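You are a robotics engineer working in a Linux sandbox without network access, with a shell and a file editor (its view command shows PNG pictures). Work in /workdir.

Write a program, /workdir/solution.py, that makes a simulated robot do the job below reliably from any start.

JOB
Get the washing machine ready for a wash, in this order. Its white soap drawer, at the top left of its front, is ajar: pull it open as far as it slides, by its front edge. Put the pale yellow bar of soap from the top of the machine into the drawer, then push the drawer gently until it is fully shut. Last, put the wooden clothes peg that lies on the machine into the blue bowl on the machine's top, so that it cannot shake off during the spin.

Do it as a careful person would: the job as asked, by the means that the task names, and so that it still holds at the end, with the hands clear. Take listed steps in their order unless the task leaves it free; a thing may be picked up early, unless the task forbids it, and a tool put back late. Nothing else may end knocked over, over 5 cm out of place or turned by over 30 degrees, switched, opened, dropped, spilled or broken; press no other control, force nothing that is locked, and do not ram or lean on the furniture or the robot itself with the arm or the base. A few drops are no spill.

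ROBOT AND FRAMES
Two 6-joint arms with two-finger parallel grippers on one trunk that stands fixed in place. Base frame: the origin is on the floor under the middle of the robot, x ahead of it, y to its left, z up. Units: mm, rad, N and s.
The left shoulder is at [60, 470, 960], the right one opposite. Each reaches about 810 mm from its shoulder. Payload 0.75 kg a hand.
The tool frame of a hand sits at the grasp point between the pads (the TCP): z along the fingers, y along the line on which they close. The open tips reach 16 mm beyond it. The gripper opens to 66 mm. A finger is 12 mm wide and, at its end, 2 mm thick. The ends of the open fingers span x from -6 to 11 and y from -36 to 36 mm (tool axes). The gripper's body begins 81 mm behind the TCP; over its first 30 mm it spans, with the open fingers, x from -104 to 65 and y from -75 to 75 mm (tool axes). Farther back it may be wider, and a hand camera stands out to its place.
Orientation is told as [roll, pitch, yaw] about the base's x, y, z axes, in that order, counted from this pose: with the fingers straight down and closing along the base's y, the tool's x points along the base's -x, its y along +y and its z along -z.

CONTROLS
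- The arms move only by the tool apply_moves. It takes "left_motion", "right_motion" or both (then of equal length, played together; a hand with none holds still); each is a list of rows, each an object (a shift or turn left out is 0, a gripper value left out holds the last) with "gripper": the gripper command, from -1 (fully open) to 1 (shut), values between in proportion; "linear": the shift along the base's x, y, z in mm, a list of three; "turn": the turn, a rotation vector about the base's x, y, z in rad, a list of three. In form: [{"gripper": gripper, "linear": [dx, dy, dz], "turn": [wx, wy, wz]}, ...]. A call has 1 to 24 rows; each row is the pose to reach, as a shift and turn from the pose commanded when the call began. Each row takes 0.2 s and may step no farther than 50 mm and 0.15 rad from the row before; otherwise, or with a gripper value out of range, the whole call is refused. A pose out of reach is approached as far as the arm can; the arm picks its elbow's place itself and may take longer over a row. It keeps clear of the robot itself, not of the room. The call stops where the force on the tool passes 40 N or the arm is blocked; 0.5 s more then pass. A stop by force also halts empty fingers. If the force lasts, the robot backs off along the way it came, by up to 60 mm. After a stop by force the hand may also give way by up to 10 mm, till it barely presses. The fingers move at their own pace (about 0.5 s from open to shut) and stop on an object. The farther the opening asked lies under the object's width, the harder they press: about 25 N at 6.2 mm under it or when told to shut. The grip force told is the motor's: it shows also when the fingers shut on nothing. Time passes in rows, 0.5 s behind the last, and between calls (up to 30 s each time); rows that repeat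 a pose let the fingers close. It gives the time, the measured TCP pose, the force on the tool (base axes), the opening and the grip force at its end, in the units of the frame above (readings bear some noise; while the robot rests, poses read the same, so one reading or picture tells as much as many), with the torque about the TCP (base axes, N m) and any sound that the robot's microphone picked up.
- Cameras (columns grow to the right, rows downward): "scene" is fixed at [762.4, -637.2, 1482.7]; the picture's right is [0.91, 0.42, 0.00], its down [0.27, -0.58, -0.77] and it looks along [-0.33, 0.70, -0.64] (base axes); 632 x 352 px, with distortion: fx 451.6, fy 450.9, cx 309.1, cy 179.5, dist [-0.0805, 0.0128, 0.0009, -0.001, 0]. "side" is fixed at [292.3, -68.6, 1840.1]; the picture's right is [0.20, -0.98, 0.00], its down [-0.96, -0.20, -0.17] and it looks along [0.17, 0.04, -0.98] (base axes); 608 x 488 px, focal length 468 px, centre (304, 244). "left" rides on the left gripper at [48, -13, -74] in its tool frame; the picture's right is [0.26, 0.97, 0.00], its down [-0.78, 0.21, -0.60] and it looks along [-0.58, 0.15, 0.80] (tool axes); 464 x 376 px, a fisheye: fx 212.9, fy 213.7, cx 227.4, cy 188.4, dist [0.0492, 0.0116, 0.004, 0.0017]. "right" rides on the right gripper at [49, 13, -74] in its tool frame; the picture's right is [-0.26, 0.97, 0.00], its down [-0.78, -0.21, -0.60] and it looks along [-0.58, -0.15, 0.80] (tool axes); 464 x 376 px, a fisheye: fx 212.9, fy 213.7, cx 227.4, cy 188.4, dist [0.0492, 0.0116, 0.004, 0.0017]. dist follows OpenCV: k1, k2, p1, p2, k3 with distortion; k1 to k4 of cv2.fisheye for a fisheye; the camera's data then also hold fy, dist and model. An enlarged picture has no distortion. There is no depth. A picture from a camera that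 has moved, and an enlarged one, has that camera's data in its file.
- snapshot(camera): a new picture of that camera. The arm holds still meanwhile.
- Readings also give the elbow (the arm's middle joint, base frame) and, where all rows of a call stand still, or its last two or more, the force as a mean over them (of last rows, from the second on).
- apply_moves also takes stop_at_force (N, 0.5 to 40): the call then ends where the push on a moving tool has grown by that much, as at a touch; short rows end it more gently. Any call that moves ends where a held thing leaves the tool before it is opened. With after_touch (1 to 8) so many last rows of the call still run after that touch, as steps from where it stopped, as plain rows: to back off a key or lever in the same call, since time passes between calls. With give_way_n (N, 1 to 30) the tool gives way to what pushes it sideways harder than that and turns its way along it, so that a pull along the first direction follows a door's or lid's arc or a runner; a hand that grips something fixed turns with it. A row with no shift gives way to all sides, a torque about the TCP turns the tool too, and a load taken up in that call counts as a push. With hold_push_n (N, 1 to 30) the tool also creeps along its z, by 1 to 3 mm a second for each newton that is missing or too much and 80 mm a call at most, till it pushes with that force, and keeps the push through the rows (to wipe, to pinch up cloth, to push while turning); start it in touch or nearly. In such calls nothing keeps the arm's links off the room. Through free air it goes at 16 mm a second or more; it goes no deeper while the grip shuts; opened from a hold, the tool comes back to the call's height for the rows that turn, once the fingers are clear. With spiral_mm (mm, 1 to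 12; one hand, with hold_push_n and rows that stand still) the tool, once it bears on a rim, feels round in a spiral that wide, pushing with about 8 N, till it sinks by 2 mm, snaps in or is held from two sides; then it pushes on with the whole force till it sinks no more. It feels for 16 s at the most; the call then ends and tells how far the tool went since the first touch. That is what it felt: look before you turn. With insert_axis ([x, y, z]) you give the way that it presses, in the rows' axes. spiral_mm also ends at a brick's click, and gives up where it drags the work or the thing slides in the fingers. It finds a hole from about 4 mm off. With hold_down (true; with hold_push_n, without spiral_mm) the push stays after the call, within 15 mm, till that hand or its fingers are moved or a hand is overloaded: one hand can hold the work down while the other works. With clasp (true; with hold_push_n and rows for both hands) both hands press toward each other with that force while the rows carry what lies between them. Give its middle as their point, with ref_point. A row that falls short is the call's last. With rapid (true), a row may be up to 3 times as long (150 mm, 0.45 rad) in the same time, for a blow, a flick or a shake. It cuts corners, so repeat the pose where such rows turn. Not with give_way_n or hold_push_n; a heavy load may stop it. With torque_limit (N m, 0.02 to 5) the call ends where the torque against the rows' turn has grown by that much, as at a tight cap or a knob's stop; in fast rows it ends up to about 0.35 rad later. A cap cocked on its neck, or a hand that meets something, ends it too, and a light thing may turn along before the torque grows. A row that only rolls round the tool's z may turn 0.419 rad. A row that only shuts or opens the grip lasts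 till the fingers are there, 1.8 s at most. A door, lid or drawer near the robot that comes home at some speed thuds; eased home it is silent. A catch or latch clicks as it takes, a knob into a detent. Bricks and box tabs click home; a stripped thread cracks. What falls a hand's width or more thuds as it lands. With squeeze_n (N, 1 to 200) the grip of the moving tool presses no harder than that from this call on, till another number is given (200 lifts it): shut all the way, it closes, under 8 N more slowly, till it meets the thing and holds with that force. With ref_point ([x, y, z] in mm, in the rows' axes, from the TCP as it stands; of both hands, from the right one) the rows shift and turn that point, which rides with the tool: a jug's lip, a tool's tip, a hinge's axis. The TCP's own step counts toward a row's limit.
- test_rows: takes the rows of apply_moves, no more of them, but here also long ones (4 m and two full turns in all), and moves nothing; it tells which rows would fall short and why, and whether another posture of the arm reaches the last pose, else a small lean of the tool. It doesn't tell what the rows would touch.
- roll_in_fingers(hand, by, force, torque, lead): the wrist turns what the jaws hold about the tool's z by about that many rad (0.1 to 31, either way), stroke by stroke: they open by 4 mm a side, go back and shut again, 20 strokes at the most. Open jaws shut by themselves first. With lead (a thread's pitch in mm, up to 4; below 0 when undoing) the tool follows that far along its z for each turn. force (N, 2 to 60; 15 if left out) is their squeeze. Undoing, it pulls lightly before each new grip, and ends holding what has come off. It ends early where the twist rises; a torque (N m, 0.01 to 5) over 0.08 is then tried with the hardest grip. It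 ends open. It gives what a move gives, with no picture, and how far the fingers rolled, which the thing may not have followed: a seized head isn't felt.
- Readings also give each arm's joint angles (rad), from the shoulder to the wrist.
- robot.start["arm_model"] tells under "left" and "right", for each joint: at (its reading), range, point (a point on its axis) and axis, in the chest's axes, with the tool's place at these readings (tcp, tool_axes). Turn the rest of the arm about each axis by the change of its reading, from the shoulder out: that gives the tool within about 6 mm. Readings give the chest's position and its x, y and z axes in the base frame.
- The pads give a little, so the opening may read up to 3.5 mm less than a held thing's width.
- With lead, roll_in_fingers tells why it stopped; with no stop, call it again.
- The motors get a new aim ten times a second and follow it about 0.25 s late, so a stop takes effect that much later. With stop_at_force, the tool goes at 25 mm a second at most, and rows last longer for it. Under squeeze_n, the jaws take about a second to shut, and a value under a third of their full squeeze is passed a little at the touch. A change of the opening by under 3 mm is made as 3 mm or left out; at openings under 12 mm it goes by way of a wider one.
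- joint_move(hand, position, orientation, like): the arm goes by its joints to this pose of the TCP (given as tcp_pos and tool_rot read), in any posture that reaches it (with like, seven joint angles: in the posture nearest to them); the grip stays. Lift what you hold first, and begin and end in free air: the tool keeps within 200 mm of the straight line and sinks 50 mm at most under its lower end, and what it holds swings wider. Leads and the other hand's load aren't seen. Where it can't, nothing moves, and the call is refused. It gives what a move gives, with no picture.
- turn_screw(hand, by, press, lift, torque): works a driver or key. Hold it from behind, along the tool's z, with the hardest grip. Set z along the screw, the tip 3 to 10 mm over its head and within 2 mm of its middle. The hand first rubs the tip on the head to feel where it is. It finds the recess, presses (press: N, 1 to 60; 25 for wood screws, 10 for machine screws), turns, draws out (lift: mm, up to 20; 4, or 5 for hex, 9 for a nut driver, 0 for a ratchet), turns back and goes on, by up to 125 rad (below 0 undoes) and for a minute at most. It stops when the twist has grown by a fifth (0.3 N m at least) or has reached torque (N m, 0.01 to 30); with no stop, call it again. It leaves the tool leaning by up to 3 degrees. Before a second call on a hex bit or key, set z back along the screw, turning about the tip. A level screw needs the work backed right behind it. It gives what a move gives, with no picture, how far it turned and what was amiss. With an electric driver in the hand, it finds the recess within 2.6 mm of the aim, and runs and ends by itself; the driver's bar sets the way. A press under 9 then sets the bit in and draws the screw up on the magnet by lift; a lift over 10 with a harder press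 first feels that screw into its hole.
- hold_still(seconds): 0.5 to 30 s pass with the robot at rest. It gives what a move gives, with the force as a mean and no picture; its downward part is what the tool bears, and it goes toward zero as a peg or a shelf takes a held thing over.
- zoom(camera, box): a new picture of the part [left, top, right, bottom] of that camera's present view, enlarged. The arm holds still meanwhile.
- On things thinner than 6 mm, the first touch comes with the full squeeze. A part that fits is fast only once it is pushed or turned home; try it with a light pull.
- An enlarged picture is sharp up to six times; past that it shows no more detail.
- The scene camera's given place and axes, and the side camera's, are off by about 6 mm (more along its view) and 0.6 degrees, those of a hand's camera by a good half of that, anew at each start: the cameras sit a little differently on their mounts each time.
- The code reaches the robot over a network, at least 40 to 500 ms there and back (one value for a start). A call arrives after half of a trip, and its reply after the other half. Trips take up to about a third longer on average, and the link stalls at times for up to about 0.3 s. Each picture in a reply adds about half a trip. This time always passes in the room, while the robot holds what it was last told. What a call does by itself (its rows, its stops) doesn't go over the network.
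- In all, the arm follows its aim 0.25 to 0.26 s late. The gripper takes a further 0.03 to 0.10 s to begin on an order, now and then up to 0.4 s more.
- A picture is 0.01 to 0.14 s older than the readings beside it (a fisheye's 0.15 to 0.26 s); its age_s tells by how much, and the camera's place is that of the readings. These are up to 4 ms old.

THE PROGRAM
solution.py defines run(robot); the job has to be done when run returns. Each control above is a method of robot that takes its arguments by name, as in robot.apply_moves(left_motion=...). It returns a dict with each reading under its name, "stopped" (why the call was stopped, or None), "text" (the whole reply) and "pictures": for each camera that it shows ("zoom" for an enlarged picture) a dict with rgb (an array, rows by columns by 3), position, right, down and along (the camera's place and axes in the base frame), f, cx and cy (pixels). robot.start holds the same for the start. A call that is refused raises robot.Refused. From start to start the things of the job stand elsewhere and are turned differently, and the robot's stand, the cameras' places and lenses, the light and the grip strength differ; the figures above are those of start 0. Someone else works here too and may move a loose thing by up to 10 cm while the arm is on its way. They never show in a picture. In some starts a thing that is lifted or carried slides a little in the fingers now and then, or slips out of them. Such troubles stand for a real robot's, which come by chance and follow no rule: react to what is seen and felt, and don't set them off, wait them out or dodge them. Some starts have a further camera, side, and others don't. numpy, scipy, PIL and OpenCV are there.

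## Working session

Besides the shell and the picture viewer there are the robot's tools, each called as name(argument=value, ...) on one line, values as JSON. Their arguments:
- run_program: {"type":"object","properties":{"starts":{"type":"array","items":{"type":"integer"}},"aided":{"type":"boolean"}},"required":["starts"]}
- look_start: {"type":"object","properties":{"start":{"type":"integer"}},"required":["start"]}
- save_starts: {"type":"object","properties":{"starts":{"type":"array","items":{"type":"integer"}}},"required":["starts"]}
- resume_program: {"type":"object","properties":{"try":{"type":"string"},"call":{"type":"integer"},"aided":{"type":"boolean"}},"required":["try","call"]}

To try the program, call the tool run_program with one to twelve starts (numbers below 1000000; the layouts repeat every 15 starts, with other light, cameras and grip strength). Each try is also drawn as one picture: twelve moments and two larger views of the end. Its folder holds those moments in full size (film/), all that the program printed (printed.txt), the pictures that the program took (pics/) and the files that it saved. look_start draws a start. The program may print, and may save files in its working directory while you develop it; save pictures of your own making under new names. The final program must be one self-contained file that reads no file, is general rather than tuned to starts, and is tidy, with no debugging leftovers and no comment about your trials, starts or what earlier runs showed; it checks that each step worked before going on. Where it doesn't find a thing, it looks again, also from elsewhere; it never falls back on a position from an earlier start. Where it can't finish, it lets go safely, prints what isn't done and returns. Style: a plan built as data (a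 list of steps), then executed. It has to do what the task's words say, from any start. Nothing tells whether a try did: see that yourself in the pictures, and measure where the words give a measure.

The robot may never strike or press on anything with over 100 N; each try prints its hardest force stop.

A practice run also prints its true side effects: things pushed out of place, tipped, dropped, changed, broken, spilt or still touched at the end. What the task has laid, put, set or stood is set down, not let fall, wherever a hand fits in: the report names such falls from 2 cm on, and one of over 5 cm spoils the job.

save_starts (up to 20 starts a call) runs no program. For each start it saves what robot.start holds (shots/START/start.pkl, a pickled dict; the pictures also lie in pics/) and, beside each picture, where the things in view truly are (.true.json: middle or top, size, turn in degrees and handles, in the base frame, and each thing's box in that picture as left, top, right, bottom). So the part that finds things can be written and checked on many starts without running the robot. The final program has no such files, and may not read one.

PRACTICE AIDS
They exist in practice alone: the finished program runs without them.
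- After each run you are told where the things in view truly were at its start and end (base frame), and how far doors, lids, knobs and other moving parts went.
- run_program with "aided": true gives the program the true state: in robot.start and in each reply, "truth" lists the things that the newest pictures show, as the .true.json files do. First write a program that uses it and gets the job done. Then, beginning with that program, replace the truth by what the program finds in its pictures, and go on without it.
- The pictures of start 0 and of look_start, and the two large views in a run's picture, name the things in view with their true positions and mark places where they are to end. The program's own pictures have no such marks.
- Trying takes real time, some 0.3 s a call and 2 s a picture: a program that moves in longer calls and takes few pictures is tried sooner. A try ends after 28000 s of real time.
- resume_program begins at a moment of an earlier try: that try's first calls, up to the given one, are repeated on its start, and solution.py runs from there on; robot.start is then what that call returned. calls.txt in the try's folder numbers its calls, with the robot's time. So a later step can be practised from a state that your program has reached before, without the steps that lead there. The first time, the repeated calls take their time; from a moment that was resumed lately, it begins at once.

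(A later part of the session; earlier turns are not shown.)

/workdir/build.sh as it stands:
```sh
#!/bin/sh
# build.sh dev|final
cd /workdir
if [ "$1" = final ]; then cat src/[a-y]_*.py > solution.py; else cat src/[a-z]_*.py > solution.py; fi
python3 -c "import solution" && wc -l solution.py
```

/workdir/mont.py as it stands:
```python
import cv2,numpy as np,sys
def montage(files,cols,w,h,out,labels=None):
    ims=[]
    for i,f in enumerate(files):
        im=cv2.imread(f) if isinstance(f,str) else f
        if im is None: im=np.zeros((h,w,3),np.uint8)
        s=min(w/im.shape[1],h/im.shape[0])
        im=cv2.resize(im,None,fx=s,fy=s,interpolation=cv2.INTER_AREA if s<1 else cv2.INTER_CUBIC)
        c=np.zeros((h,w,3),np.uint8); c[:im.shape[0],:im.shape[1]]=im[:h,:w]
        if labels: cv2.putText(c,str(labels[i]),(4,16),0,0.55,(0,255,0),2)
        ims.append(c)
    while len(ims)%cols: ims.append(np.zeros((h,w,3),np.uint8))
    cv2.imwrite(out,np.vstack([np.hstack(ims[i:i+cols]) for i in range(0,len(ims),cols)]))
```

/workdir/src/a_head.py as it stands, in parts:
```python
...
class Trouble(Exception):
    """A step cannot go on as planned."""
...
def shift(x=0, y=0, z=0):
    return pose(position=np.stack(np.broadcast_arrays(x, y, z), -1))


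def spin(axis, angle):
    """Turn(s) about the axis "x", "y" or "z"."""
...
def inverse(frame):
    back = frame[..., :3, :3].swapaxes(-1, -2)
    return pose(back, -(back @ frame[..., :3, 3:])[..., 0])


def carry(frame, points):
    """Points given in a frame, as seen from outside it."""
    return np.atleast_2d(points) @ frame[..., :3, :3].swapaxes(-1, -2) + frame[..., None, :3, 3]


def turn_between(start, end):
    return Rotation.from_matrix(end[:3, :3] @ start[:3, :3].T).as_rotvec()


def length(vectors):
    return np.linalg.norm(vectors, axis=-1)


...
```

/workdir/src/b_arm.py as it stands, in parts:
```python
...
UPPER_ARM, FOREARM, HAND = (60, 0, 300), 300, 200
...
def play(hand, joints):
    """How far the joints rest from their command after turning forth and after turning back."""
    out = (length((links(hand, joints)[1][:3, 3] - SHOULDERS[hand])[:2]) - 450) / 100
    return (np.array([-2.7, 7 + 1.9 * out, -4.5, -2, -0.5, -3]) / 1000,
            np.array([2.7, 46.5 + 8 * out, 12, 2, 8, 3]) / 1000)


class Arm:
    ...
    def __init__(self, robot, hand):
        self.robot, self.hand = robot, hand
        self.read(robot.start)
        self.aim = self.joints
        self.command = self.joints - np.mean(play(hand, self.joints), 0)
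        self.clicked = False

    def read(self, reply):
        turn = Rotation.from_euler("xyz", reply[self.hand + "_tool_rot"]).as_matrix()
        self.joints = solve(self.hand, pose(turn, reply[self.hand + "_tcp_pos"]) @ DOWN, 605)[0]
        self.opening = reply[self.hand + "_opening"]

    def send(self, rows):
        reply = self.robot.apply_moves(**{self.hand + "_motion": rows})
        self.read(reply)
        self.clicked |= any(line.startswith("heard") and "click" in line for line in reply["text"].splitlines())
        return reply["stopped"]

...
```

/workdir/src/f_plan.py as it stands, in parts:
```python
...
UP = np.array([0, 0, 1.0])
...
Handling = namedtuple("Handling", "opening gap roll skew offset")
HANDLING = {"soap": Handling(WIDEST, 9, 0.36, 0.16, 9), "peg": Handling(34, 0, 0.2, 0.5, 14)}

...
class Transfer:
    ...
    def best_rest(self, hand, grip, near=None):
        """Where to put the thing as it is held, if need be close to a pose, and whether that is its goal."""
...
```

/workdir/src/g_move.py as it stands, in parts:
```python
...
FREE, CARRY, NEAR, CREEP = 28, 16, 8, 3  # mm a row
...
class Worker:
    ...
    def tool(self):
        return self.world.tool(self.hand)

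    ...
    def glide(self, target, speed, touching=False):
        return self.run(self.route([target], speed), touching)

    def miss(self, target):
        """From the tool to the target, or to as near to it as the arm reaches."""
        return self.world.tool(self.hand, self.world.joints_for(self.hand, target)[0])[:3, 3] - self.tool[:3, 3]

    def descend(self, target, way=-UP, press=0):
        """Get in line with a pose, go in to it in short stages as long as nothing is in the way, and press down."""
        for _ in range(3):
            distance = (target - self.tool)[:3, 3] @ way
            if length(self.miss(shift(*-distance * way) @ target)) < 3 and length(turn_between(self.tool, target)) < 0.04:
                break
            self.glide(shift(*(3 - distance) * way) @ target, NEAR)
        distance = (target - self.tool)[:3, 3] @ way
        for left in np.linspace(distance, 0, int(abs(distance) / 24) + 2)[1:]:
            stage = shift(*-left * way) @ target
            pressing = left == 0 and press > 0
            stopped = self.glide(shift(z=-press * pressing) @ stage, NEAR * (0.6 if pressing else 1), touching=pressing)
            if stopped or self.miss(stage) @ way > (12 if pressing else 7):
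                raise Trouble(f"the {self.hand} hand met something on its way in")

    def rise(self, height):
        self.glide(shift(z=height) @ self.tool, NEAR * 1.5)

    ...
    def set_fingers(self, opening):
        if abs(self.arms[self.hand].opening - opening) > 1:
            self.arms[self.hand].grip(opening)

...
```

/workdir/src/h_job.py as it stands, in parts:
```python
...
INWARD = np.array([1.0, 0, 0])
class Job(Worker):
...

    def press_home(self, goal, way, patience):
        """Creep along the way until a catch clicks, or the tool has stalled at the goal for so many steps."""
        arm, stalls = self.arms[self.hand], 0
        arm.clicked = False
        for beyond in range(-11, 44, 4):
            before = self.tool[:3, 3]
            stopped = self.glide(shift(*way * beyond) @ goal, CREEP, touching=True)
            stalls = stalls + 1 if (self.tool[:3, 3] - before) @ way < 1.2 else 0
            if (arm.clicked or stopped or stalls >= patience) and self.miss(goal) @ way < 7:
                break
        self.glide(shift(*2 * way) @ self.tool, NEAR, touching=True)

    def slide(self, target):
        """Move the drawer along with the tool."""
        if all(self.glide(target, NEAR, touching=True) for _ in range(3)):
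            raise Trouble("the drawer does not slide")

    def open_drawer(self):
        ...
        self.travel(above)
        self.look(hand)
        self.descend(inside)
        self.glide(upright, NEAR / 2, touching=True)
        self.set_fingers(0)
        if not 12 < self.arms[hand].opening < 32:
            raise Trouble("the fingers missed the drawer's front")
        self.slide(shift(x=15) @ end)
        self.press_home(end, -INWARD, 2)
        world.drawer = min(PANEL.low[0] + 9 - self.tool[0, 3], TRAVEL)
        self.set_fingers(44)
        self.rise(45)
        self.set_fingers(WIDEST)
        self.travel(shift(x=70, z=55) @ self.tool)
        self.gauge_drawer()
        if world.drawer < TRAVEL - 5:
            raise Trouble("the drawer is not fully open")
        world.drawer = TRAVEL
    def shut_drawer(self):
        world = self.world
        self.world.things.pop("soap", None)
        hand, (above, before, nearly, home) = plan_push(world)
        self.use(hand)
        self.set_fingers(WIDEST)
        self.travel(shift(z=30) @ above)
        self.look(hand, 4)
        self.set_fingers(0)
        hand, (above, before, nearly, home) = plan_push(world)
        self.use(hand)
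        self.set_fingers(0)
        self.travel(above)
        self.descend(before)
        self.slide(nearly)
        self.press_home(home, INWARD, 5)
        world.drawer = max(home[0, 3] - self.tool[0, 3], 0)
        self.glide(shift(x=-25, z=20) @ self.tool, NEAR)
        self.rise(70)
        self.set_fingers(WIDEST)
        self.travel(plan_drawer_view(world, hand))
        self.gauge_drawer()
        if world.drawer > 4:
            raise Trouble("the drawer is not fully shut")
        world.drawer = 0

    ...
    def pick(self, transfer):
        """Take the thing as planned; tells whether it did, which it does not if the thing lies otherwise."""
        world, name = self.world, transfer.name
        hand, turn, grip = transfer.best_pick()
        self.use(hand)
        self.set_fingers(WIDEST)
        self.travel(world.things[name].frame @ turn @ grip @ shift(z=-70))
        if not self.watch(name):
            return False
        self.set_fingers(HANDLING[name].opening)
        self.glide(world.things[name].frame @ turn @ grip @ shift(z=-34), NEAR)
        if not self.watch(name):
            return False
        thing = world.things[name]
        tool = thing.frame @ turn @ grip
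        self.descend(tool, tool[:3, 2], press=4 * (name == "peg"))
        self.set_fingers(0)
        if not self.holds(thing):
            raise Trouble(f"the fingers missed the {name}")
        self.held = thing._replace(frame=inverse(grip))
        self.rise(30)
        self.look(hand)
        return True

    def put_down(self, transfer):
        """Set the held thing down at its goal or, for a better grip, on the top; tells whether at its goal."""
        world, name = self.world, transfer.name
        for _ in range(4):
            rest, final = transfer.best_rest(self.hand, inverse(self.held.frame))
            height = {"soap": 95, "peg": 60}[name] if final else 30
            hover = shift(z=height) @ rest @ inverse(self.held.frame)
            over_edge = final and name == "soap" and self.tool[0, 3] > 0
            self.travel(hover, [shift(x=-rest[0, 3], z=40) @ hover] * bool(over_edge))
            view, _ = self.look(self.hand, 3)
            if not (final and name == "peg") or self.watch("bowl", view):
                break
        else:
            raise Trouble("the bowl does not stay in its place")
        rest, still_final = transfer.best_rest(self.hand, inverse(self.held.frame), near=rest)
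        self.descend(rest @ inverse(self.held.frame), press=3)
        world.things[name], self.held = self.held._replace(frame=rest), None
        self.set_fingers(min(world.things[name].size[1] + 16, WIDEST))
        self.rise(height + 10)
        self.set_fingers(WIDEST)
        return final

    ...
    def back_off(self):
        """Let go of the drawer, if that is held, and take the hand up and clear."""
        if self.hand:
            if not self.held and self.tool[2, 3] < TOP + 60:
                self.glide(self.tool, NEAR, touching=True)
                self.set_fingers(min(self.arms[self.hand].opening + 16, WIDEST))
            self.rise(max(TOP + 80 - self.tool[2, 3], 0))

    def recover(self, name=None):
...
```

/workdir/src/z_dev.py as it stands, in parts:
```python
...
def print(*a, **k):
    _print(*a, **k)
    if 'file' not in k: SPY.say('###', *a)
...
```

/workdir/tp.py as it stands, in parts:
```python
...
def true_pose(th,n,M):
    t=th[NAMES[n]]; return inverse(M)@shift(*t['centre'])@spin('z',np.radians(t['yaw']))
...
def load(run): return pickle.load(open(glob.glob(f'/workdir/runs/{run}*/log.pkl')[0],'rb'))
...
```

```bash
cd /workdir; python3 - <<'EOF'
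exec(open('tp.py').read())
L=load('014_start0')
for e in L:
    if e['n']>140: print(e['n'],e['camera'],true_pose(e['truth'],'bowl',e['M'])[:3,3],true_pose(e['truth'],'peg',e['M'])[:3,3],e['truth']['bowl'].get('tilt'),e['truth']['bowl']['size'])
ims=[np.ascontiguousarray(e['picture']['rgb'][:,:,::-1]) for e in L if e['n'] in (144,155,162)]
montage(ims,3,464,376,'view/a.png')
EOF
ls runs/014_start0/film
```

```text
142 right [ 178.  -251.5  877. ] [  48.  -300.5  884. ] 0 [140.0, 140.0, 53.0]
144 right [ 178.  -251.5  877. ] [ 159.  -270.5  948. ] 0 [140.0, 140.0, 53.0]
149 right [ 178.  -251.5  877. ] [ 160.  -269.5  955. ] 0 [140.0, 140.0, 53.0]
155 right [ 178.  -251.5  877. ] [ 159.  -272.5  949. ] 0 [140.0, 140.0, 53.0]
162 right [ 174.  -257.5  877. ] [ 171.  -265.5  865. ] 0 [140.0, 140.0, 53.0]
165 left [ 174.  -257.5  877. ] [ 171.  -265.5  865. ] 0 [140.0, 140.0, 53.0]
166 scene [ 174.  -257.5  877. ] [ 171.  -265.5  865. ] 0 [140.0, 140.0, 53.0]
167 right [ 174.  -257.5  877. ] [ 171.  -265.5  865. ] 0 [140.0, 140.0, 53.0]
168 left [ 174.  -257.5  877. ] [ 171.  -265.5  865. ] 0 [140.0, 140.0, 53.0]
169 side [ 174.  -257.5  877. ] [ 171.  -265.5  865. ] 0 [140.0, 140.0, 53.0]
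00_0s.png
01_26s.png
02_45s.png
03_65s.png
04_79s.png
05_105s.png
06_130s.png
07_167s.png
08_198s.png
09_246s.png
10_281s.png
11_332s.png
```

View /workdir/view/a.png

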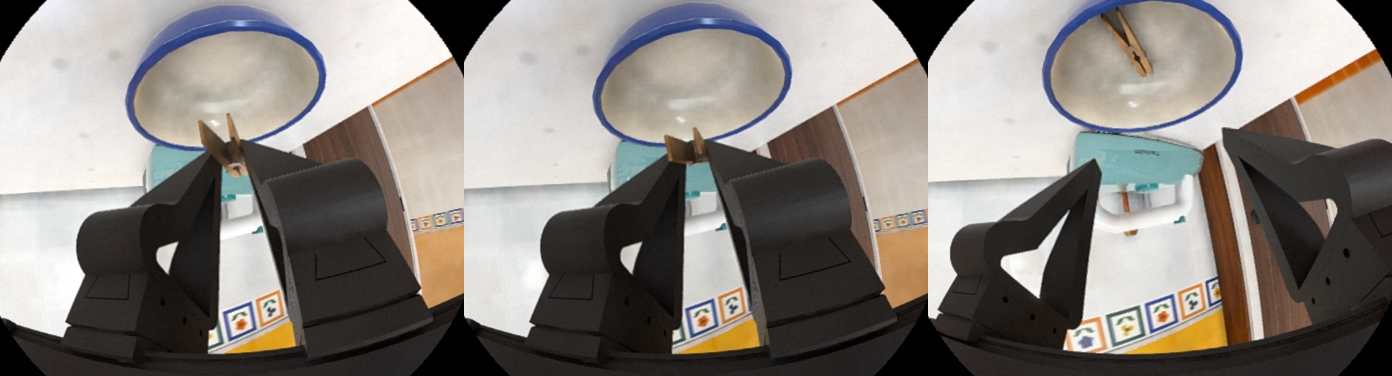

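```bash
cd /workdir; python3 - <<'EOF'
def sub(path,*pairs):
    s=open(path).read()
    for a,b in pairs:
        assert a in s,(path,a); s=s.replace(a,b)
    open(path,'w').write(s)
sub('src/b_arm.py',
 ('''        self.read(robot.start)
        self.aim = self.joints
        self.command = self.joints - np.mean(play(hand, self.joints), 0)
        self.clicked = False
''','''        self.read(robot.start)
        self.settle()
        self.clicked = False

    def settle(self):
        """Go on from where the arm stands."""
        self.aim = self.joints
        self.command = self.joints - np.mean(play(self.hand, self.joints), 0)
'''),
 ('''any(line.startswith("heard") and "click" in line for line in reply["text"].splitlines())''','''"click" in str(reply.get("heard"))'''),
 ('''                self.aim = self.joints
                self.command = self.joints - ("measured" not in stopped) * np.mean(play(self.hand, self.joints), 0)
''','''                self.settle()
'''))
s=open('src/g_move.py').read()
old=s[s.index("    def descend("):s.index("    def rise(")]
sub('src/g_move.py',(old,'''    def descend(self, target, way=-UP, slack=7, press=0):
        """Get in line with a pose and go in to it in short stages; a touch is in order within the slack."""
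        for _ in range(3):
            distance = (target - self.tool)[:3, 3] @ way
            if length(self.miss(shift(*-distance * way) @ target)) < 2.5 and length(turn_between(self.tool, target)) < 0.04:
                break
            self.glide(shift(*(3 - distance) * way) @ target, NEAR)
        distance = (target - self.tool)[:3, 3] @ way
        for left in np.linspace(distance, 0, int(abs(distance) / 22) + 2)[1:]:
            stage = shift(*-left * way) @ target
            pressing = left == 0 and press > 0
            stopped = self.glide(shift(z=-press * pressing) @ stage, NEAR * (0.6 if pressing else 1), touching=pressing)
            if stopped or self.miss(stage) @ way > 7:
                if self.miss(target) @ way > slack:
                    raise Trouble(f"the {self.hand} hand met something on its way in")
                return

'''))
s=open('src/h_job.py').read()
old=s[s.index("    def press_home("):s.index("    def slide(")]
sub('src/h_job.py',(old,'''    def creep(self, poses, goal, way, patience=np.inf):
        """Press on by these poses until, near the goal, a catch clicks or the tool stalls; tells whether it clicked."""
        arm, stalls = self.arms[self.hand], 0
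        arm.clicked = False
        for target in poses:
            before = self.tool[:3, 3]
            stopped = self.glide(target, CREEP, touching=True)
            stalls = stalls + 1 if (self.tool[:3, 3] - before) @ way < 1.2 else 0
            if (arm.clicked or stopped or stalls >= patience) and self.miss(goal) @ way < 9:
                break
        self.glide(shift(*2 * way) @ self.tool, NEAR, touching=True)
        return arm.clicked

'''),
 ("        self.press_home(end, -INWARD, 2)\n","        self.creep(shift(x=np.arange(11, -44, -4)) @ end, end, -INWARD, patience=2)\n"),
 ("        self.press_home(home, INWARD, 5)\n",'''        # The wrist gives the last push, as friction in the stretched arm takes up much of the force allowed.
        wrist = shift(*carry(home, (0, 0, -HAND))[0])
        swings = wrist @ spin("y", -np.arange(0, 0.3, 0.025)) @ inverse(wrist)
        clicked = self.creep(np.concatenate([shift(x=np.array([-11, -7, -3])), swings]) @ home, home, INWARD)
'''),
 ("        if world.drawer > 4:\n","        if world.drawer > (5 if clicked else 2):\n"),
 ("self.descend(tool, tool[:3, 2], press=4 * (name == \"peg\"))","self.descend(tool, tool[:3, 2], *{\"soap\": (7, 0), \"peg\": (12, 4)}[name])"),
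 ("        rest, still_final = transfer.best_rest(self.hand, inverse(self.held.frame), near=rest)\n        self.descend(rest @ inverse(self.held.frame), press=3)\n",
  "        rest, final = transfer.best_rest(self.hand, inverse(self.held.frame), near=rest)\n        self.descend(rest @ inverse(self.held.frame), slack=20 if final and name == \"peg\" else 12, press=3)\n"),
 ('''            if not self.held and self.tool[2, 3] < TOP + 60:
                self.glide(self.tool, NEAR, touching=True)
                self.set_fingers(min(self.arms[self.hand].opening + 16, WIDEST))
            self.rise(max(TOP + 80 - self.tool[2, 3], 0))
''','''            if not self.held:
                self.glide(self.tool, NEAR, touching=True)
                self.set_fingers(min(self.arms[self.hand].opening + 16, WIDEST))
            self.rise(TOP + 80 - self.tool[2, 3])
'''),
 ('''        if self.hand:
            if not self.held:''','''        if self.hand and self.tool[2, 3] < TOP + 65:
            if not self.held:'''))
sub('src/f_plan.py',("Handling(34, 0, 0.2, 0.5, 14)","Handling(34, 0, 0.2, 0.5, 17)"))
EOF
cat > sub.py <<'EOF'
def sub(path,*pairs):
    s=open('/workdir/src/'+path).read()
    for a,b in pairs:
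        if isinstance(a,tuple): a=s[s.index(a[0]):s.index(a[1],s.index(a[0]))]
        assert a in s,(path,a); s=s.replace(a,b)
    open('/workdir/src/'+path,'w').write(s)
EOF
./build.sh dev; python3 t3.py 8 15
```

```text
1540 solution.py
8 pull left y -68 y-1.57 l-0.00 r0.30 span [495. 492. 487. 509. 429.] cr 0.0
      soap left cost 3.2 G y0.00 l-0.00 r0.36 off [ 0.   0.  -0.6] skew 0 span 564 -> goal [-92.  -68.3 758.8] tilt 9 tool y-1.57 l-0.00 r0.21 span 461 crowd 0.5 3s
   push left y -107 y-0.00 l0.35 r0.00 -> y-0.00 l0.55 r0.00 span [445. 427. 494. 503.] cr [0. 0. 0. 0.]
      peg right cost 4.5 G y0.00 l-0.00 r0.00 off [-17.   0.  -5.] skew 0 span 560 -> goal [ 236.3 -321.2  891.3] tilt 52 tool y-2.79 l-0.90 r0.00 span 565 crowd 0.0 2s
9 pull left y -68 y-1.57 l-0.00 r0.30 span [534. 531. 526. 547. 473.] cr 0.0
      soap right cost 2.8 G y0.00 l-0.30 r0.00 off [-9.   0.  -7.1] skew 0 span 564 -> goal [-110.   -68.3  761.6] tilt 11 tool y-1.57 l-0.10 r0.00 span 582 crowd 0.4 3s
   push left y -107 y-0.00 l0.35 r0.00 -> y-0.00 l0.55 r0.00 span [491. 475. 536. 544.] cr [0. 0. 0. 0.]
      peg right cost 0.7 G y0.00 l0.30 r0.00 off [ 0.   0.  -3.6] skew 0 span 560 -> goal [ 128.  -491.5  871.2] tilt 0 tool y0.35 l0.30 r0.00 span 497 crowd 0.0 2s
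10 pull left y -68 y-1.57 l-0.00 r0.30 span [495. 492. 487. 509. 429.] cr 0.0
      soap right cost 4.2 G y0.00 l0.75 r0.18 off [ 0.   0.  -2.8] skew 0 span 503 -> relay [  45.  -105.   867.5] tilt 0 tool y0.39 l0.75 r0.18 span 558 crowd 0.0 4s
      soap left cost 1.9 G y0.00 l-0.15 r0.18 off [ 0.   0.  -3.8] skew 0 span 569 -> goal [-110.   -68.3  761.7] tilt 10 tool y-1.59 l-0.05 r0.03 span 481 crowd 0.4 4s
   push left y -107 y-0.00 l0.35 r0.00 -> y-0.00 l0.55 r0.00 span [445. 427. 494. 503.] cr [0. 0. 0. 0.]
      peg right cost 0.1 G y0.00 l0.15 r0.00 off [ 0.   0.  -4.3] skew 0 span 540 -> goal [ 120.  -507.5  864.6] tilt 0 tool y0.35 l0.15 r0.00 span 526 crowd 0.0 3s
11 pull left y -68 y-1.57 l-0.00 r0.30 span [526. 525. 520. 543. 455.] cr 0.0
      soap left cost 5.6 G y0.00 l0.90 r0.00 off [-9.   0.  -4.7] skew 0 span 578 -> relay [ 45.  -45.  867.5] tilt 0 tool y-1.18 l0.90 r0.00 span 473 crowd 0.0 4s
      soap left cost 1.8 G y0.00 l-0.30 r0.00 off [-9.   0.  -7.1] skew 0 span 571 -> goal [-110.   -68.3  761.6] tilt 11 tool y-1.57 l-0.10 r0.00 span 520 crowd 0.4 3s
   push left y -107 y-0.00 l0.55 r0.00 -> y-0.00 l0.55 r0.00 span [443. 428. 524. 533.] cr [0. 0. 0. 0.]
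      peg right cost 1.1 G y0.00 l0.60 r0.00 off [ 0.   0.  -2.2] skew 0 span 546 -> goal [ 151.  -533.5  872.4] tilt 17 tool y0.00 l0.30 r0.00 span 568 crowd 0.0 3s
12 pull right y -68 y1.57 l-0.00 r-0.30 span [528. 531. 525. 557. 426.] cr 0.0
      soap left cost 2.3 G y0.00 l0.60 r0.00 off [ 0.   0.  -5.7] skew 0 span 543 -> relay [ 70.  -45.  867.5] tilt 0 tool y-1.57 l0.60 r0.00 span 407 crowd 0.0 5s
      soap left cost 0.6 G y0.00 l-0.00 r0.00 off [ 0.   0.  -8.5] skew 0 span 534 -> goal [-92.  -68.3 756.1] tilt 0 tool y-1.57 l-0.00 r0.00 span 565 crowd 0.4 4s
   push right y -107 y-0.00 l0.35 r0.00 -> y-0.00 l0.55 r0.00 span [349. 326. 483. 498.] cr [0. 0. 0. 0.]
      peg right cost 6.6 G y0.00 l0.90 r0.00 off [ 0.   0.  -1.2] skew 14 span 527 -> goal [ 104.7 -357.8  887.3] tilt 0 tool y0.00 l0.90 r0.00 span 571 crowd 2.2 1s
13 pull left y -68 y-1.57 l-0.00 r0.30 span [459. 455. 449. 473. 386.] cr 0.0
      soap right cost 3.7 G y0.00 l0.75 r0.00 off [-9.   0.  -5.2] skew 0 span 511 -> relay [  45.  -135.   867.5] tilt 0 tool y0.79 l0.75 r-0.00 span 564 crowd 0.0 3s
      soap left cost 1.6 G y0.00 l-0.00 r0.18 off [ 0.   0.  -4.4] skew 0 span 568 -> goal [-110.   -68.3  758.8] tilt 9 tool y-1.57 l-0.00 r0.03 span 434 crowd 0.3 3s
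   push left y -107 y-0.00 l0.35 r0.00 -> y-0.00 l0.55 r0.00 span [400. 379. 454. 463.] cr [0. 0. 0. 0.]
      peg right cost 3.4 G y0.00 l0.60 r0.00 off [ 0.   0.  -2.2] skew 0 span 486 -> goal [ 239.  -457.5  877.3] tilt 0 tool y0.35 l0.60 r-0.00 span 574 crowd 1.4 2s
14 pull left y -68 y-1.57 l-0.00 r0.30 span [527. 512. 507. 503. 541.] cr 0.0
      soap left cost 0.4 G y0.00 l-0.00 r0.00 off [ 0.   0.  -8.5] skew 0 span 536 -> goal [-92.  -68.3 756.1] tilt 0 tool y-1.57 l-0.00 r0.00 span 504 crowd 0.4 3s
   push right y -107 y-0.00 l0.35 r0.00 -> y-0.00 l0.55 r0.00 span [408. 389. 543. 558.] cr [0. 0. 0. 0.]
      peg left cost 4.8 G y0.00 l0.30 r0.00 off [17.   0.  -3.6] skew 0 span 562 -> goal [ 151.7 -279.7  888.7] tilt 34 tool y-1.40 l0.90 r0.00 span 570 crowd 0.8 1s
```

run_program(starts=[0,2,4,7,8,9], aided=true)

```text
start 0: the program ran to its end; ended at 257 s after 123 calls; force stops 6, the hardest at 40 N; side effects: none; picture: runs/017_start0/film.png
truly, at the start (base frame, mm): washing machine soap drawer middle [557.0, 56.0, 770.0], slid to 40.0 (shut 0.0, open 200.0); home-made soap bar middle [643.0, 101.0, 867.0], turned -54.0 degrees; clothes peg middle [569.0, -83.0, 855.0], turned 77.0 degrees; bowl middle [694.0, -84.0, 877.0], turned -35.0 degrees; washing machine program dial middle [506.0, -125.0, 776.0], turned to -0.0 degrees (shut 0.0, open 315.0)
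truly, at the end (base frame, mm): washing machine soap drawer middle [597.0, 56.0, 770.0], slid to 0.0 (shut 0.0, open 200.0); home-made soap bar middle [610.0, 98.0, 758.0], turned 90.0 degrees; clothes peg middle [690.0, -88.0, 865.0], turned 40.0 degrees; bowl middle [690.0, -89.0, 877.0], turned -35.0 degrees; washing machine start button middle [514.0, -385.0, 760.0], slid to -0.0 (shut 0.0, open 2.0)
truly, parts that move: washing machine soap drawer slides from 0 (shut) to 200 (open) mm: 40 at the start, -0 to 200 on the way, 0 at the end; washing machine program dial turns from 0 (shut) to 315 (open) degrees: -0 at the start, -0 to -0 on the way, -0 at the end; iron heat dial turns from 0 (shut) to 270 (open) degrees: 0 at the start, 0 to 0 on the way, 0 at the end; washing machine door turns from 0 (shut) to 130 (open) degrees: 0 at the start, 0 to 0 on the way, 0 at the end; washing machine power button slides from 0 (shut) to 2 (open) mm: -0 at the start, -0 to -0 on the way, -0 at the end; washing machine start button slides from 0 (shut) to 2 (open) mm: -0 at the start, -0 to -0 on the way, -0 at the end
done: find the machine and the things on it
done: pull the soap drawer fully open
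done: put the soap into the drawer
done: push the drawer shut
put the peg into the bowl: the right arm was stopped: stopped in row 3 (right hand): the force on the tool passed its limit at 40 N (the readings are from after the stop); the commanded pose is now the measured one
done: put the peg into the bowl
let go and park the hands: the right arm was stopped: stopped in row 3 (right hand): the force on the tool passed its limit at 40 N (the readings are from after the stop); the commanded pose is now the measured one

start 2: the program ran to its end; ended at 218 s after 115 calls; force stops 0; side effects: none; picture: runs/017_start2/film.png
truly, at the start (base frame, mm): washing machine soap drawer middle [507.0, 106.0, 770.0], slid to 40.0 (shut 0.0, open 200.0); home-made soap bar middle [597.0, 79.0, 867.0], turned 131.0 degrees; clothes peg middle [597.0, -86.0, 855.0], turned 28.0 degrees; bowl middle [578.0, -241.0, 877.0], turned -16.0 degrees; washing machine program dial middle [456.0, -75.0, 776.0], turned to -0.0 degrees (shut 0.0, open 315.0)
truly, at the end (base frame, mm): washing machine soap drawer middle [547.0, 106.0, 770.0], slid to 0.0 (shut 0.0, open 200.0); home-made soap bar middle [562.0, 151.0, 758.0], turned -89.0 degrees; clothes peg middle [574.0, -244.0, 865.0], turned 36.0 degrees; bowl middle [578.0, -241.0, 877.0], turned -16.0 degrees; clay cup middle [581.0, -540.0, 915.0], turned 43.0 degrees; washing machine start button middle [464.0, -335.0, 760.0], slid to -0.0 (shut 0.0, open 2.0)
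truly, parts that move: washing machine soap drawer slides from 0 (shut) to 200 (open) mm: 40 at the start, -0 to 200 on the way, 0 at the end; washing machine program dial turns from 0 (shut) to 315 (open) degrees: -0 at the start, -0 to -0 on the way, -0 at the end; washing machine start button slides from 0 (shut) to 2 (open) mm: -0 at the start, -0 to -0 on the way, -0 at the end; washing machine power button slides from 0 (shut) to 2 (open) mm: -0 at the start, -0 to -0 on the way, -0 at the end; washing machine door turns from 0 (shut) to 130 (open) degrees: 0 at the start, 0 to 0 on the way, 0 at the end; iron heat dial turns from 0 (shut) to 270 (open) degrees: 0 at the start, 0 to 0 on the way, 0 at the end; kettle switch turns from 0 (shut) to 14 (open) degrees: 0 at the start, 0 to 0 on the way, 0 at the end; kettle lid turns from 0 (shut) to 82 (open) degrees: -0 at the start, -0 to -0 on the way, -0 at the end
done: find the machine and the things on it
done: pull the soap drawer fully open
done: put the soap into the drawer
done: push the drawer shut
done: put the peg into the bowl

start 4: the program ran to its end; ended at 307 s after 166 calls; force stops 0; side effects: none; picture: runs/017_start4/film.png
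truly, at the start (base frame, mm): washing machine soap drawer middle [507.0, 156.0, 770.0], slid to 40.0 (shut 0.0, open 200.0); home-made soap bar middle [645.0, 119.0, 867.0], turned -41.0 degrees; clothes peg middle [521.0, 85.0, 855.0], turned 140.0 degrees; bowl middle [587.0, -114.0, 877.0], turned -146.0 degrees; washing machine program dial middle [456.0, -25.0, 776.0], turned to -0.0 degrees (shut 0.0, open 315.0); washing machine power button middle [464.0, -180.0, 760.0], slid to -0.0 (shut 0.0, open 2.0); washing machine start button middle [464.0, -285.0, 760.0], slid to -0.0 (shut 0.0, open 2.0)
truly, at the end (base frame, mm): washing machine soap drawer middle [547.0, 156.0, 770.0], slid to -0.0 (shut 0.0, open 200.0); clothes peg middle [582.0, -112.0, 865.0], turned 37.0 degrees; bowl middle [588.0, -113.0, 877.0], turned -146.0 degrees; clay cup middle [581.0, -490.0, 915.0], turned 43.0 degrees; washing machine start button middle [464.0, -285.0, 760.0], slid to -0.0 (shut 0.0, open 2.0)
truly, parts that move: washing machine soap drawer slides from 0 (shut) to 200 (open) mm: 40 at the start, -0 to 200 on the way, -0 at the end; washing machine program dial turns from 0 (shut) to 315 (open) degrees: -0 at the start, -0 to -0 on the way, -0 at the end; washing machine power button slides from 0 (shut) to 2 (open) mm: -0 at the start, -0 to -0 on the way, -0 at the end; washing machine start button slides from 0 (shut) to 2 (open) mm: -0 at the start, -0 to -0 on the way, -0 at the end; washing machine door turns from 0 (shut) to 130 (open) degrees: 0 at the start, 0 to 0 on the way, 0 at the end; iron heat dial turns from 0 (shut) to 270 (open) degrees: 0 at the start, 0 to 0 on the way, 0 at the end
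done: find the machine and the things on it
done: pull the soap drawer fully open
done: put the soap into the drawer
done: push the drawer shut
put the peg into the bowl: the fingers missed the peg
put the peg into the bowl: the fingers missed the peg
done: put the peg into the bowl

start 7: the program ran to its end; ended at 207 s after 112 calls; force stops 0; side effects: none; picture: runs/017_start7/film.png
truly, at the start (base frame, mm): washing machine soap drawer middle [507.0, 56.0, 770.0], slid to 40.0 (shut 0.0, open 200.0); home-made soap bar middle [684.0, 93.0, 867.0], turned -44.0 degrees; clothes peg middle [509.0, -70.0, 855.0], turned -140.0 degrees; bowl middle [626.0, -281.0, 877.0], turned 118.0 degrees; washing machine program dial middle [456.0, -125.0, 776.0], turned to -0.0 degrees (shut 0.0, open 315.0)
truly, at the end (base frame, mm): washing machine soap drawer middle [547.0, 56.0, 770.0], slid to -0.0 (shut 0.0, open 200.0); home-made soap bar middle [560.0, 98.0, 758.0], turned -90.0 degrees; clothes peg middle [624.0, -266.0, 865.0], turned -164.0 degrees; bowl middle [626.0, -281.0, 877.0], turned 118.0 degrees; washing machine start button middle [464.0, -385.0, 760.0], slid to -0.0 (shut 0.0, open 2.0); washing machine power button middle [464.0, -280.0, 760.0], slid to -0.0 (shut 0.0, open 2.0); clay cup middle [581.0, -590.0, 915.0], turned 43.0 degrees
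truly, parts that move: washing machine soap drawer slides from 0 (shut) to 200 (open) mm: 40 at the start, -0 to 200 on the way, -0 at the end; washing machine program dial turns from 0 (shut) to 315 (open) degrees: -0 at the start, -0 to -0 on the way, -0 at the end; washing machine start button slides from 0 (shut) to 2 (open) mm: -0 at the start, -0 to -0 on the way, -0 at the end; washing machine power button slides from 0 (shut) to 2 (open) mm: -0 at the start, -0 to -0 on the way, -0 at the end; washing machine door turns from 0 (shut) to 130 (open) degrees: 0 at the start, 0 to 0 on the way, 0 at the end; iron heat dial turns from 0 (shut) to 270 (open) degrees: 0 at the start, 0 to 0 on the way, 0 at the end; kettle switch turns from 0 (shut) to 14 (open) degrees: 0 at the start, 0 to 0 on the way, 0 at the end; kettle lid turns from 0 (shut) to 82 (open) degrees: -0 at the start, -0 to -0 on the way, -0 at the end
done: find the machine and the things on it
done: pull the soap drawer fully open
done: put the soap into the drawer
done: push the drawer shut
done: put the peg into the bowl

start 8: the program ran to its end; ended at 238 s after 119 calls; force stops 0; side effects: none; picture: runs/017_start8/film.png
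truly, at the start (base frame, mm): washing machine soap drawer middle [507.0, 56.0, 770.0], slid to 40.0 (shut 0.0, open 200.0); home-made soap bar middle [498.0, 20.0, 867.0], turned -148.0 degrees; clothes peg middle [518.0, -147.0, 855.0], turned 179.0 degrees; bowl middle [715.0, -141.0, 877.0], turned 43.0 degrees; washing machine program dial middle [456.0, -125.0, 776.0], turned to -0.0 degrees (shut 0.0, open 315.0); washing machine power button middle [464.0, -280.0, 760.0], slid to -0.0 (shut 0.0, open 2.0)
truly, at the end (base frame, mm): washing machine soap drawer middle [547.0, 56.0, 770.0], slid to -0.0 (shut 0.0, open 200.0); home-made soap bar middle [578.0, 102.0, 758.0], turned -89.0 degrees; clothes peg middle [712.0, -150.0, 865.0], turned 19.0 degrees; bowl middle [715.0, -141.0, 877.0], turned 43.0 degrees; washing machine start button middle [464.0, -385.0, 760.0], slid to -0.0 (shut 0.0, open 2.0)
truly, parts that move: washing machine soap drawer slides from 0 (shut) to 200 (open) mm: 40 at the start, -0 to 200 on the way, -0 at the end; washing machine program dial turns from 0 (shut) to 315 (open) degrees: -0 at the start, -0 to -0 on the way, -0 at the end; washing machine power button slides from 0 (shut) to 2 (open) mm: -0 at the start, -0 to -0 on the way, -0 at the end; washing machine start button slides from 0 (shut) to 2 (open) mm: -0 at the start, -0 to -0 on the way, -0 at the end; washing machine door turns from 0 (shut) to 130 (open) degrees: 0 at the start, 0 to 0 on the way, 0 at the end; iron heat dial turns from 0 (shut) to 270 (open) degrees: 0 at the start, 0 to 0 on the way, 0 at the end
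done: find the machine and the things on it
done: pull the soap drawer fully open
done: put the soap into the drawer
done: push the drawer shut
done: put the peg into the bowl

start 9: the program ran to its end; ended at 249 s after 112 calls; force stops 1, the hardest at 40 N; side effects: none; picture: runs/017_start9/film.png
truly, at the start (base frame, mm): washing machine soap drawer middle [507.0, 6.0, 770.0], slid to 40.0 (shut 0.0, open 200.0); home-made soap bar middle [535.0, -112.0, 867.0], turned -6.0 degrees; clothes peg middle [611.0, -220.0, 855.0], turned -130.0 degrees; bowl middle [594.0, -392.0, 877.0], turned -174.0 degrees; washing machine program dial middle [456.0, -175.0, 776.0], turned to -0.0 degrees (shut 0.0, open 315.0); washing machine power button middle [464.0, -330.0, 760.0], slid to -0.0 (shut 0.0, open 2.0)
truly, at the end (base frame, mm): washing machine soap drawer middle [547.0, 6.0, 770.0], slid to -0.0 (shut 0.0, open 200.0); home-made soap bar middle [559.0, 50.0, 758.0], turned -90.0 degrees; clothes peg middle [597.0, -392.0, 865.0], turned -179.0 degrees; bowl middle [594.0, -392.0, 877.0], turned -174.0 degrees; washing machine power button middle [464.0, -330.0, 760.0], slid to -0.0 (shut 0.0, open 2.0); washing machine start button middle [464.0, -435.0, 760.0], slid to -0.0 (shut 0.0, open 2.0)
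truly, parts that move: washing machine soap drawer slides from 0 (shut) to 200 (open) mm: 40 at the start, -0 to 200 on the way, -0 at the end; washing machine program dial turns from 0 (shut) to 315 (open) degrees: -0 at the start, -0 to -0 on the way, -0 at the end; washing machine power button slides from 0 (shut) to 2 (open) mm: -0 at the start, -0 to -0 on the way, -0 at the end; washing machine start button slides from 0 (shut) to 2 (open) mm: -0 at the start, -0 to -0 on the way, -0 at the end; washing machine door turns from 0 (shut) to 130 (open) degrees: 0 at the start, 0 to 0 on the way, 0 at the end; iron heat dial turns from 0 (shut) to 270 (open) degrees: 0 at the start, 0 to 0 on the way, 0 at the end; kettle switch turns from 0 (shut) to 14 (open) degrees: 0 at the start, 0 to 0 on the way, 0 at the end; kettle lid turns from 0 (shut) to 82 (open) degrees: -0 at the start, -0 to -0 on the way, -0 at the end
done: find the machine and the things on it
done: pull the soap drawer fully open
put the soap into the drawer: the soap slipped out of the fingers
done: put the soap into the drawer
done: push the drawer shut
done: put the peg into the bowl
```

```bash
cd /workdir; ./dv 017_start0 72 130 'look (scene|side)' | cut -c1-130
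```

```text
[72] travel left [-228.6 -107. 905.5] y-0.00 l0.55 r0.00 miss [1. -0.6 -0.9] span 452
[73] glide l [-228.6 -107. 884.4] miss [0. 0.3 0.5] F [1.2 -3.4 6.1]
[74] glide l [-228.6 -107. 862.5] miss [1.4 1.3 0.8] F [-0.6 -2. 6.5]
[75] glide l [-228.6 -107. 840.5] miss [-1. -0.6 0.2] F [-0.3 -0.8 5.2]
[76] glide l [-228.6 -107. 818.5] miss [0.1 0.8 0.3] F [0.6 -2.7 5.6]
[78] glide l [-26.3 -107. 818.5] miss [1.6 2.2 -0.2] T F [-15.3 17.4 2.2]
[79] glide l [-22.3 -107. 818.5] miss [1.3 2.1 -0.2] T F [-16. 18.6 2.4]
[80] glide l [-18.3 -107. 818.5] miss [1.7 2.3 -0.3] T F [-16.8 16.8 3.1]
[81] glide l [-14.3 -107. 818.5] miss [3.4 2.4 -0.1] T F [-19.8 21.5 4.3]
[82] glide l [-11.3 -107. 818.5] miss [5.9 3.6 0.4] T F [-24.2 22.9 4.2]
[83] glide l [-7.1 -107. 821.2] miss [9.1 3.6 3.4] T F [-21.1 15.4 6.8]
[84] None ['heard: click'] {'heard': 'click'}
[84] glide l [-2.9 -107. 824.] miss [11.7 4.7 6.5] T F [-14.2 3.7 8.6]
[85] glide l [-12.6 -111.7 817.5] miss [2. 0.6 -0.] T F [-15. 19.1 4.5]
[86] glide l [-39.6 -112.3 837.5] miss [0. 0.2 1.3] F [13.8 -18. -6.7]
[87] glide l [-39.6 -112.5 906.2] miss [0.6 1. -0.3] F [0.7 0.5 -9.]
[88] grip 66.0 -> 65.6
[90] travel left [13.2 -53.9 940.2] y-1.60 l0.60 r0.00 miss [-2.2 -2.7 -0.9] span 560
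[91] look left 67/68 sl 14/15 ch [-2.3 2.1 -3.7] [1.1 0.1 -0.5] d 0.8/0.0
[91] ### done: push the drawer shut
[91] PICK peg right cost 6.5 turn 0 y0.00 l0.75 r0.00 [-17. 0. -1.7]
[92] travel left [-225.6 191.3 1164.3] y-0.75 l0.60 r0.00 miss [0.5 0.9 -0.1] span 405
[93] travel right [36.8 -313.5 918.9] y1.35 l0.75 r0.00 miss [-0.8 -1.4 2.4] span 516
[94] look right 43/50 sl 17/19 ch [-3.4 1. -1.8] [-0.3 -0.2 0.2] d 0.1/0.0
[94] spot peg 1 [51. , -250.6, 855.4]), (72.0, 13.0, 10.0), 'err [-2. -0.1 0.4] -0 tilt 0')
[95] grip 34 -> 34.0
[96] glide r [39.8 -297.7 892.8] miss [-0.4 0.7 -1.3] F [5.6 1.4 5.8]
[97] look right 42/44 sl 18/20 ch [-0.1 0.8 0.8] [0. 0. 0.1] d 0.3/0.0
[97] spot peg 1 [50.8, -251.6, 854.2]), (72.0, 13.0, 10.0), 'err [-2.2 -1.1 -0.8] -0 tilt 0')
[98] glide r [42.3 -288. 879.7] miss [-0.3 0.1 -1.3] F [-19.1 -10.2 2.9]
[99] glide r [45.1 -276.2 862.7] miss [-1.2 0.4 -4.5] T F [-20.3 -11.2 5.6]
[100] grip 0 -> 11.2
[101] glide r [46.8 -275.8 897.1] miss [1.1 -0.2 1.5] F [-3. -1.7 -9.5]
[102] look right 34/35 sl 20/21 ch [0.2 -0.1 0.1] [0.1 0.1 -0.1] d 0.4/0.0
[102] held y0.00 l0.75 r0.00 [-17. 0. -1.7] err [-2.7 -1.4 -0.] -1 tilt 1
[102] REST True [175.7 -249.5 884.6] tilt 0 y0.70 l0.75 r-0.00
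[103] travel right [156.3 -265.7 957.1] y0.70 l0.75 r-0.00 miss [-0.7 -1.3 -1.6] span 601
[104] look right 27/27 sl 0/0 ch [0.4 -0.4 -0.1] [-0.3 -0.3 0.2] d 0.4/0.0
[104] held y0.00 l0.75 r0.00 [-17. 0. -1.7] err [-3.5 -2.2 0.6] -1 tilt 1
[104] spot bowl 1 [173.6, -254.3, 878.3]), , 'err [-4.4 -2.8 1.3] 35 tilt 0')
[104] REST True [173.6 -254.3 884.6] tilt 0 y0.70 l0.75 r-0.00
[105] glide r [154.2 -270.5 954.8] miss [2.2 1.8 10.2] F [-31.5 -16.4 -5.7]
[106] STOP  4 (right hand): the force on the tool passed its limit at 40 N (the readings are from after the stop); the commanded p
[107] STOP  3 (right hand): the force on the tool passed its limit at 40 N (the readings are from after the stop); the commanded p
[107] ### put the peg into the bowl: the right arm was stopped:  3 (right hand): the force on the tool passed its limit at 40 N (t
[107] REST True [173.6 -254.3 884.6] tilt 0 y0.70 l0.75 r-0.00
[108] travel right [154.2 -270.5 957.1] y0.70 l0.75 r-0.00 miss [-0.8 0.6 -13.4] span 597
[109] look right 31/31 sl 0/0 ch [-0. 0. 0.] [0. 0. -0.] d 0.4/0.0
[109] held y0.00 l0.75 r0.00 [-17. 0. -1.7] err [-2.7 -2.4 0.4] -1 tilt 0
[109] spot bowl 1 [173.7, -254.3, 878.6]), , 'err [-4.3 -2.8 1.6] 35 tilt 0')
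[109] REST True [173.7 -254.3 884.6] tilt 0 y0.70 l0.75 r-0.00
[110] STOP  3 (right hand): the force on the tool passed its limit at 40 N (the readings are from after the stop); the commanded p
[111] glide r [154.4 -270.5 967.5] miss [0.3 1.5 5.1] F [-3.3 -2.1 -9.8]
[112] glide r [154.4 -270.5 958.6] miss [0. 0.7 -0.9] F [-32.2 -17.4 -4.9]
[113] glide r [154.4 -270.5 938.6] miss [1.2 -2.5 7.5] F [-15.3 -8.1 -0.8]
[114] STOP  4 (right hand): the force on the tool passed its limit at 40 N (the readings are from after the stop); the commanded p
[115] glide r [154.4 -270.5 917.9] miss [-0.6 -1.5 -3.5] F [24.6 14. 1.1]
[116] glide r [154.4 -270.5 894.1] miss [-0.6 -0.4 3.2] T F [9.8 5.5 7.9]
[117] grip 29.0 -> 28.9
[118] glide r [155. -269.7 961.2] miss [-1.3 1.3 6.7] F [-33.9 -18.7 -6.2]
[119] grip 66.0 -> 66.0
[120] look right 24/37 sl 0/0 ch [0.1 -0. -0.1] [-0.1 -0.1 0.] d 0.4/0.0
[120] spot peg 1 [170.5, -257.3, 865.4]), (72.0, 13.0, 10.0), 'err [-3.5 -1.8 0.4] -1 tilt 0')
[120] ### done: put the peg into the bowl
[121] STOP  4 (right hand): the force on the tool passed its limit at 40 N (the readings are from after the stop); the commanded p
[122] STOP  3 (right hand): the force on the tool passed its limit at 40 N (the readings are from after the stop); the commanded p
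[122] ### let go and park the hands: the right arm was stopped:  3 (right hand): the force on the tool passed its limit at 40 N (t
[123] travel right [-225.8 -517.1 1164.3] y0.75 l0.60 r0.00 miss [-1.6 -1.8 11.6] span 402
```

```bash
cd /workdir; ./dv 017_start4 108 166 'look (scene|side)' | cut -c1-130 | head -48
```

```text
[108] grip 29.0 -> 29.2
[109] glide l [48.2 -249.5 909.] miss [-0.6 0.8 -3.2] F [-0.9 0.2 -9.4]
[110] grip 66.0 -> 66.0
[111] look left 57/80 sl 0/0 ch [0.1 -0.2 0.2] [-0.1 -0. -0.1] d 0.0/-0.0
[111] spot peg 1 [47.4, -256.4, 854.9]), (72.0, 13.0, 10.0), 'err [-2.6 -0.9 -0.1] 1 tilt 0')
[111] PICK peg right cost 3.0 turn 151 y0.00 l0.45 r0.00 [-17. 0. -2.9]
[112] travel left [-164.1 82. 1163.8] y-0.75 l0.60 r0.00 miss [-3.3 1.1 -2.2] span 405
[113] travel right [23.4 -301.6 931.] y1.08 l0.45 r0.00 miss [-2.6 -1.9 0.] span 550
[114] look right 53/55 sl 14/16 ch [-4.5 1.9 -0.7] [-0.3 -0.5 0.7] d 0.1/-0.0
[114] spot peg 1 [47.8, -248. , 852.8]), (72.0, 13.0, 10.0), 'err [-2.2 7.5 -2.2] -1 tilt 0')
[115] grip 34 -> 34.0
[116] glide r [30.5 -279. 896.5] miss [-0.3 -1.7 -1.3] F [-0.9 -1.8 3.8]
[117] look right 40/43 sl 18/21 ch [-0.9 0.4 -0.4] [-0. 0. -0.] d 0.3/-0.0
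[117] spot peg 1 [48.3, -249.1, 852.4]), (72.0, 13.0, 10.0), 'err [-1.7 6.4 -2.6] 0 tilt 0')
[118] glide r [31.8 -279.4 894.1] miss [0.9 1.5 1.4] F [2.5 2.8 5.6]
[119] glide r [35.1 -273.3 879.6] miss [0.6 -1.5 -2.6] F [-19.8 -20.1 -1.]
[120] glide r [38.4 -267.3 861.5] miss [-3. -0.2 -11.3] T F [-17.3 -18.4 7.1]
[121] grip 0 -> 1.4
[121] ### put the peg into the bowl: the fingers missed the peg
[122] glide r [43.4 -267.7 868.7] miss [-0.4 0. -1.4] T F [4.9 4.8 -8.2]
[123] grip 17.4 -> 17.3
[124] glide r [45. -267.3 930.] miss [0.5 2.3 2.2] F [-2.5 -2.6 -9.5]
[125] grip 66.0 -> 66.0
[127] look right 62/68 sl 20/25 ch [-0.6 2.2 -1.] [0.1 -0.1 0.2] d 0.1/-0.0
[128] look left NOFIT d 0.1/-0.0
[129] spot peg 3 [66.2, -241.9, 853.9]), (72.0, 13.0, 10.0), 'err [-0.8 4.6 -1.1] -1 tilt 0')
[129] PICK peg right cost 2.3 turn -29 y0.00 l0.75 r0.00 [-17. 0. -1.7]
[130] travel right [9.2 -287.4 917.6] y0.67 l0.75 r-0.00 miss [0.8 0.2 0.7] span 488
[131] look right 62/71 sl 24/26 ch [-0.7 3.5 -0.4] [0.2 -0. 0.3] d 0.1/-0.0
[131] spot peg 1 [67.5, -245.4, 852.8]), (72.0, 13.0, 10.0), 'err [0.5 1.1 -2.2] -1 tilt 0')
[132] grip 34 -> 34.0
[133] glide r [29.5 -275.5 890.2] miss [-0.8 -1.4 -0.4] F [-13.5 -15.4 2.1]
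[134] look right 47/59 sl 24/28 ch [-0.2 0.3 0.1] [0. 0.1 -0.] d 0.2/-0.0
[134] spot peg 1 [67.2, -246.2, 853.3]), (72.0, 13.0, 10.0), 'err [0.2 0.3 -1.7] -1 tilt 0')
[135] glide r [38.8 -268.8 877.7] miss [-0.6 0.9 0.] F [-13.6 -16.1 2.6]
[136] glide r [47.5 -261.9 861.8] miss [-1.8 -1.5 -7.9] T F [-13.5 -16.5 5.8]
[137] grip 0 -> 1.7
[137] ### put the peg into the bowl: the fingers missed the peg
[138] glide r [51. -261.4 868.1] miss [-0.9 -1.3 -2.9] T F [-0.5 -3.5 -8.]
[139] grip 17.7 -> 17.7
[140] glide r [51.7 -260. 930.] miss [0.3 0.5 1.1] F [-1.1 -1.9 -9.2]
[141] grip 66.0 -> 65.5
[143] look right 58/62 sl 9/12 ch [-0.1 -0. -0.3] [0. 0. 0.1] d 0.3/-0.0
[144] look left NOFIT d 0.3/-0.0
[145] spot peg 3 [82.8, -242.5, 853.3]), (72.0, 13.0, 10.0), 'err [-0.2 1. -1.7] -1 tilt 0')
[145] PICK peg right cost 3.7 turn -14 y0.00 l0.75 r0.00 [-17. 0. -1.7]
[146] travel right [19.6 -279.1 917.] y0.52 l0.75 r0.00 miss [0.2 -0.3 -0.5] span 508
[147] look right 46/63 sl 9/11 ch [0.2 0.1 0.3] [-0. -0.1 0.] d 0.3/-0.0
```

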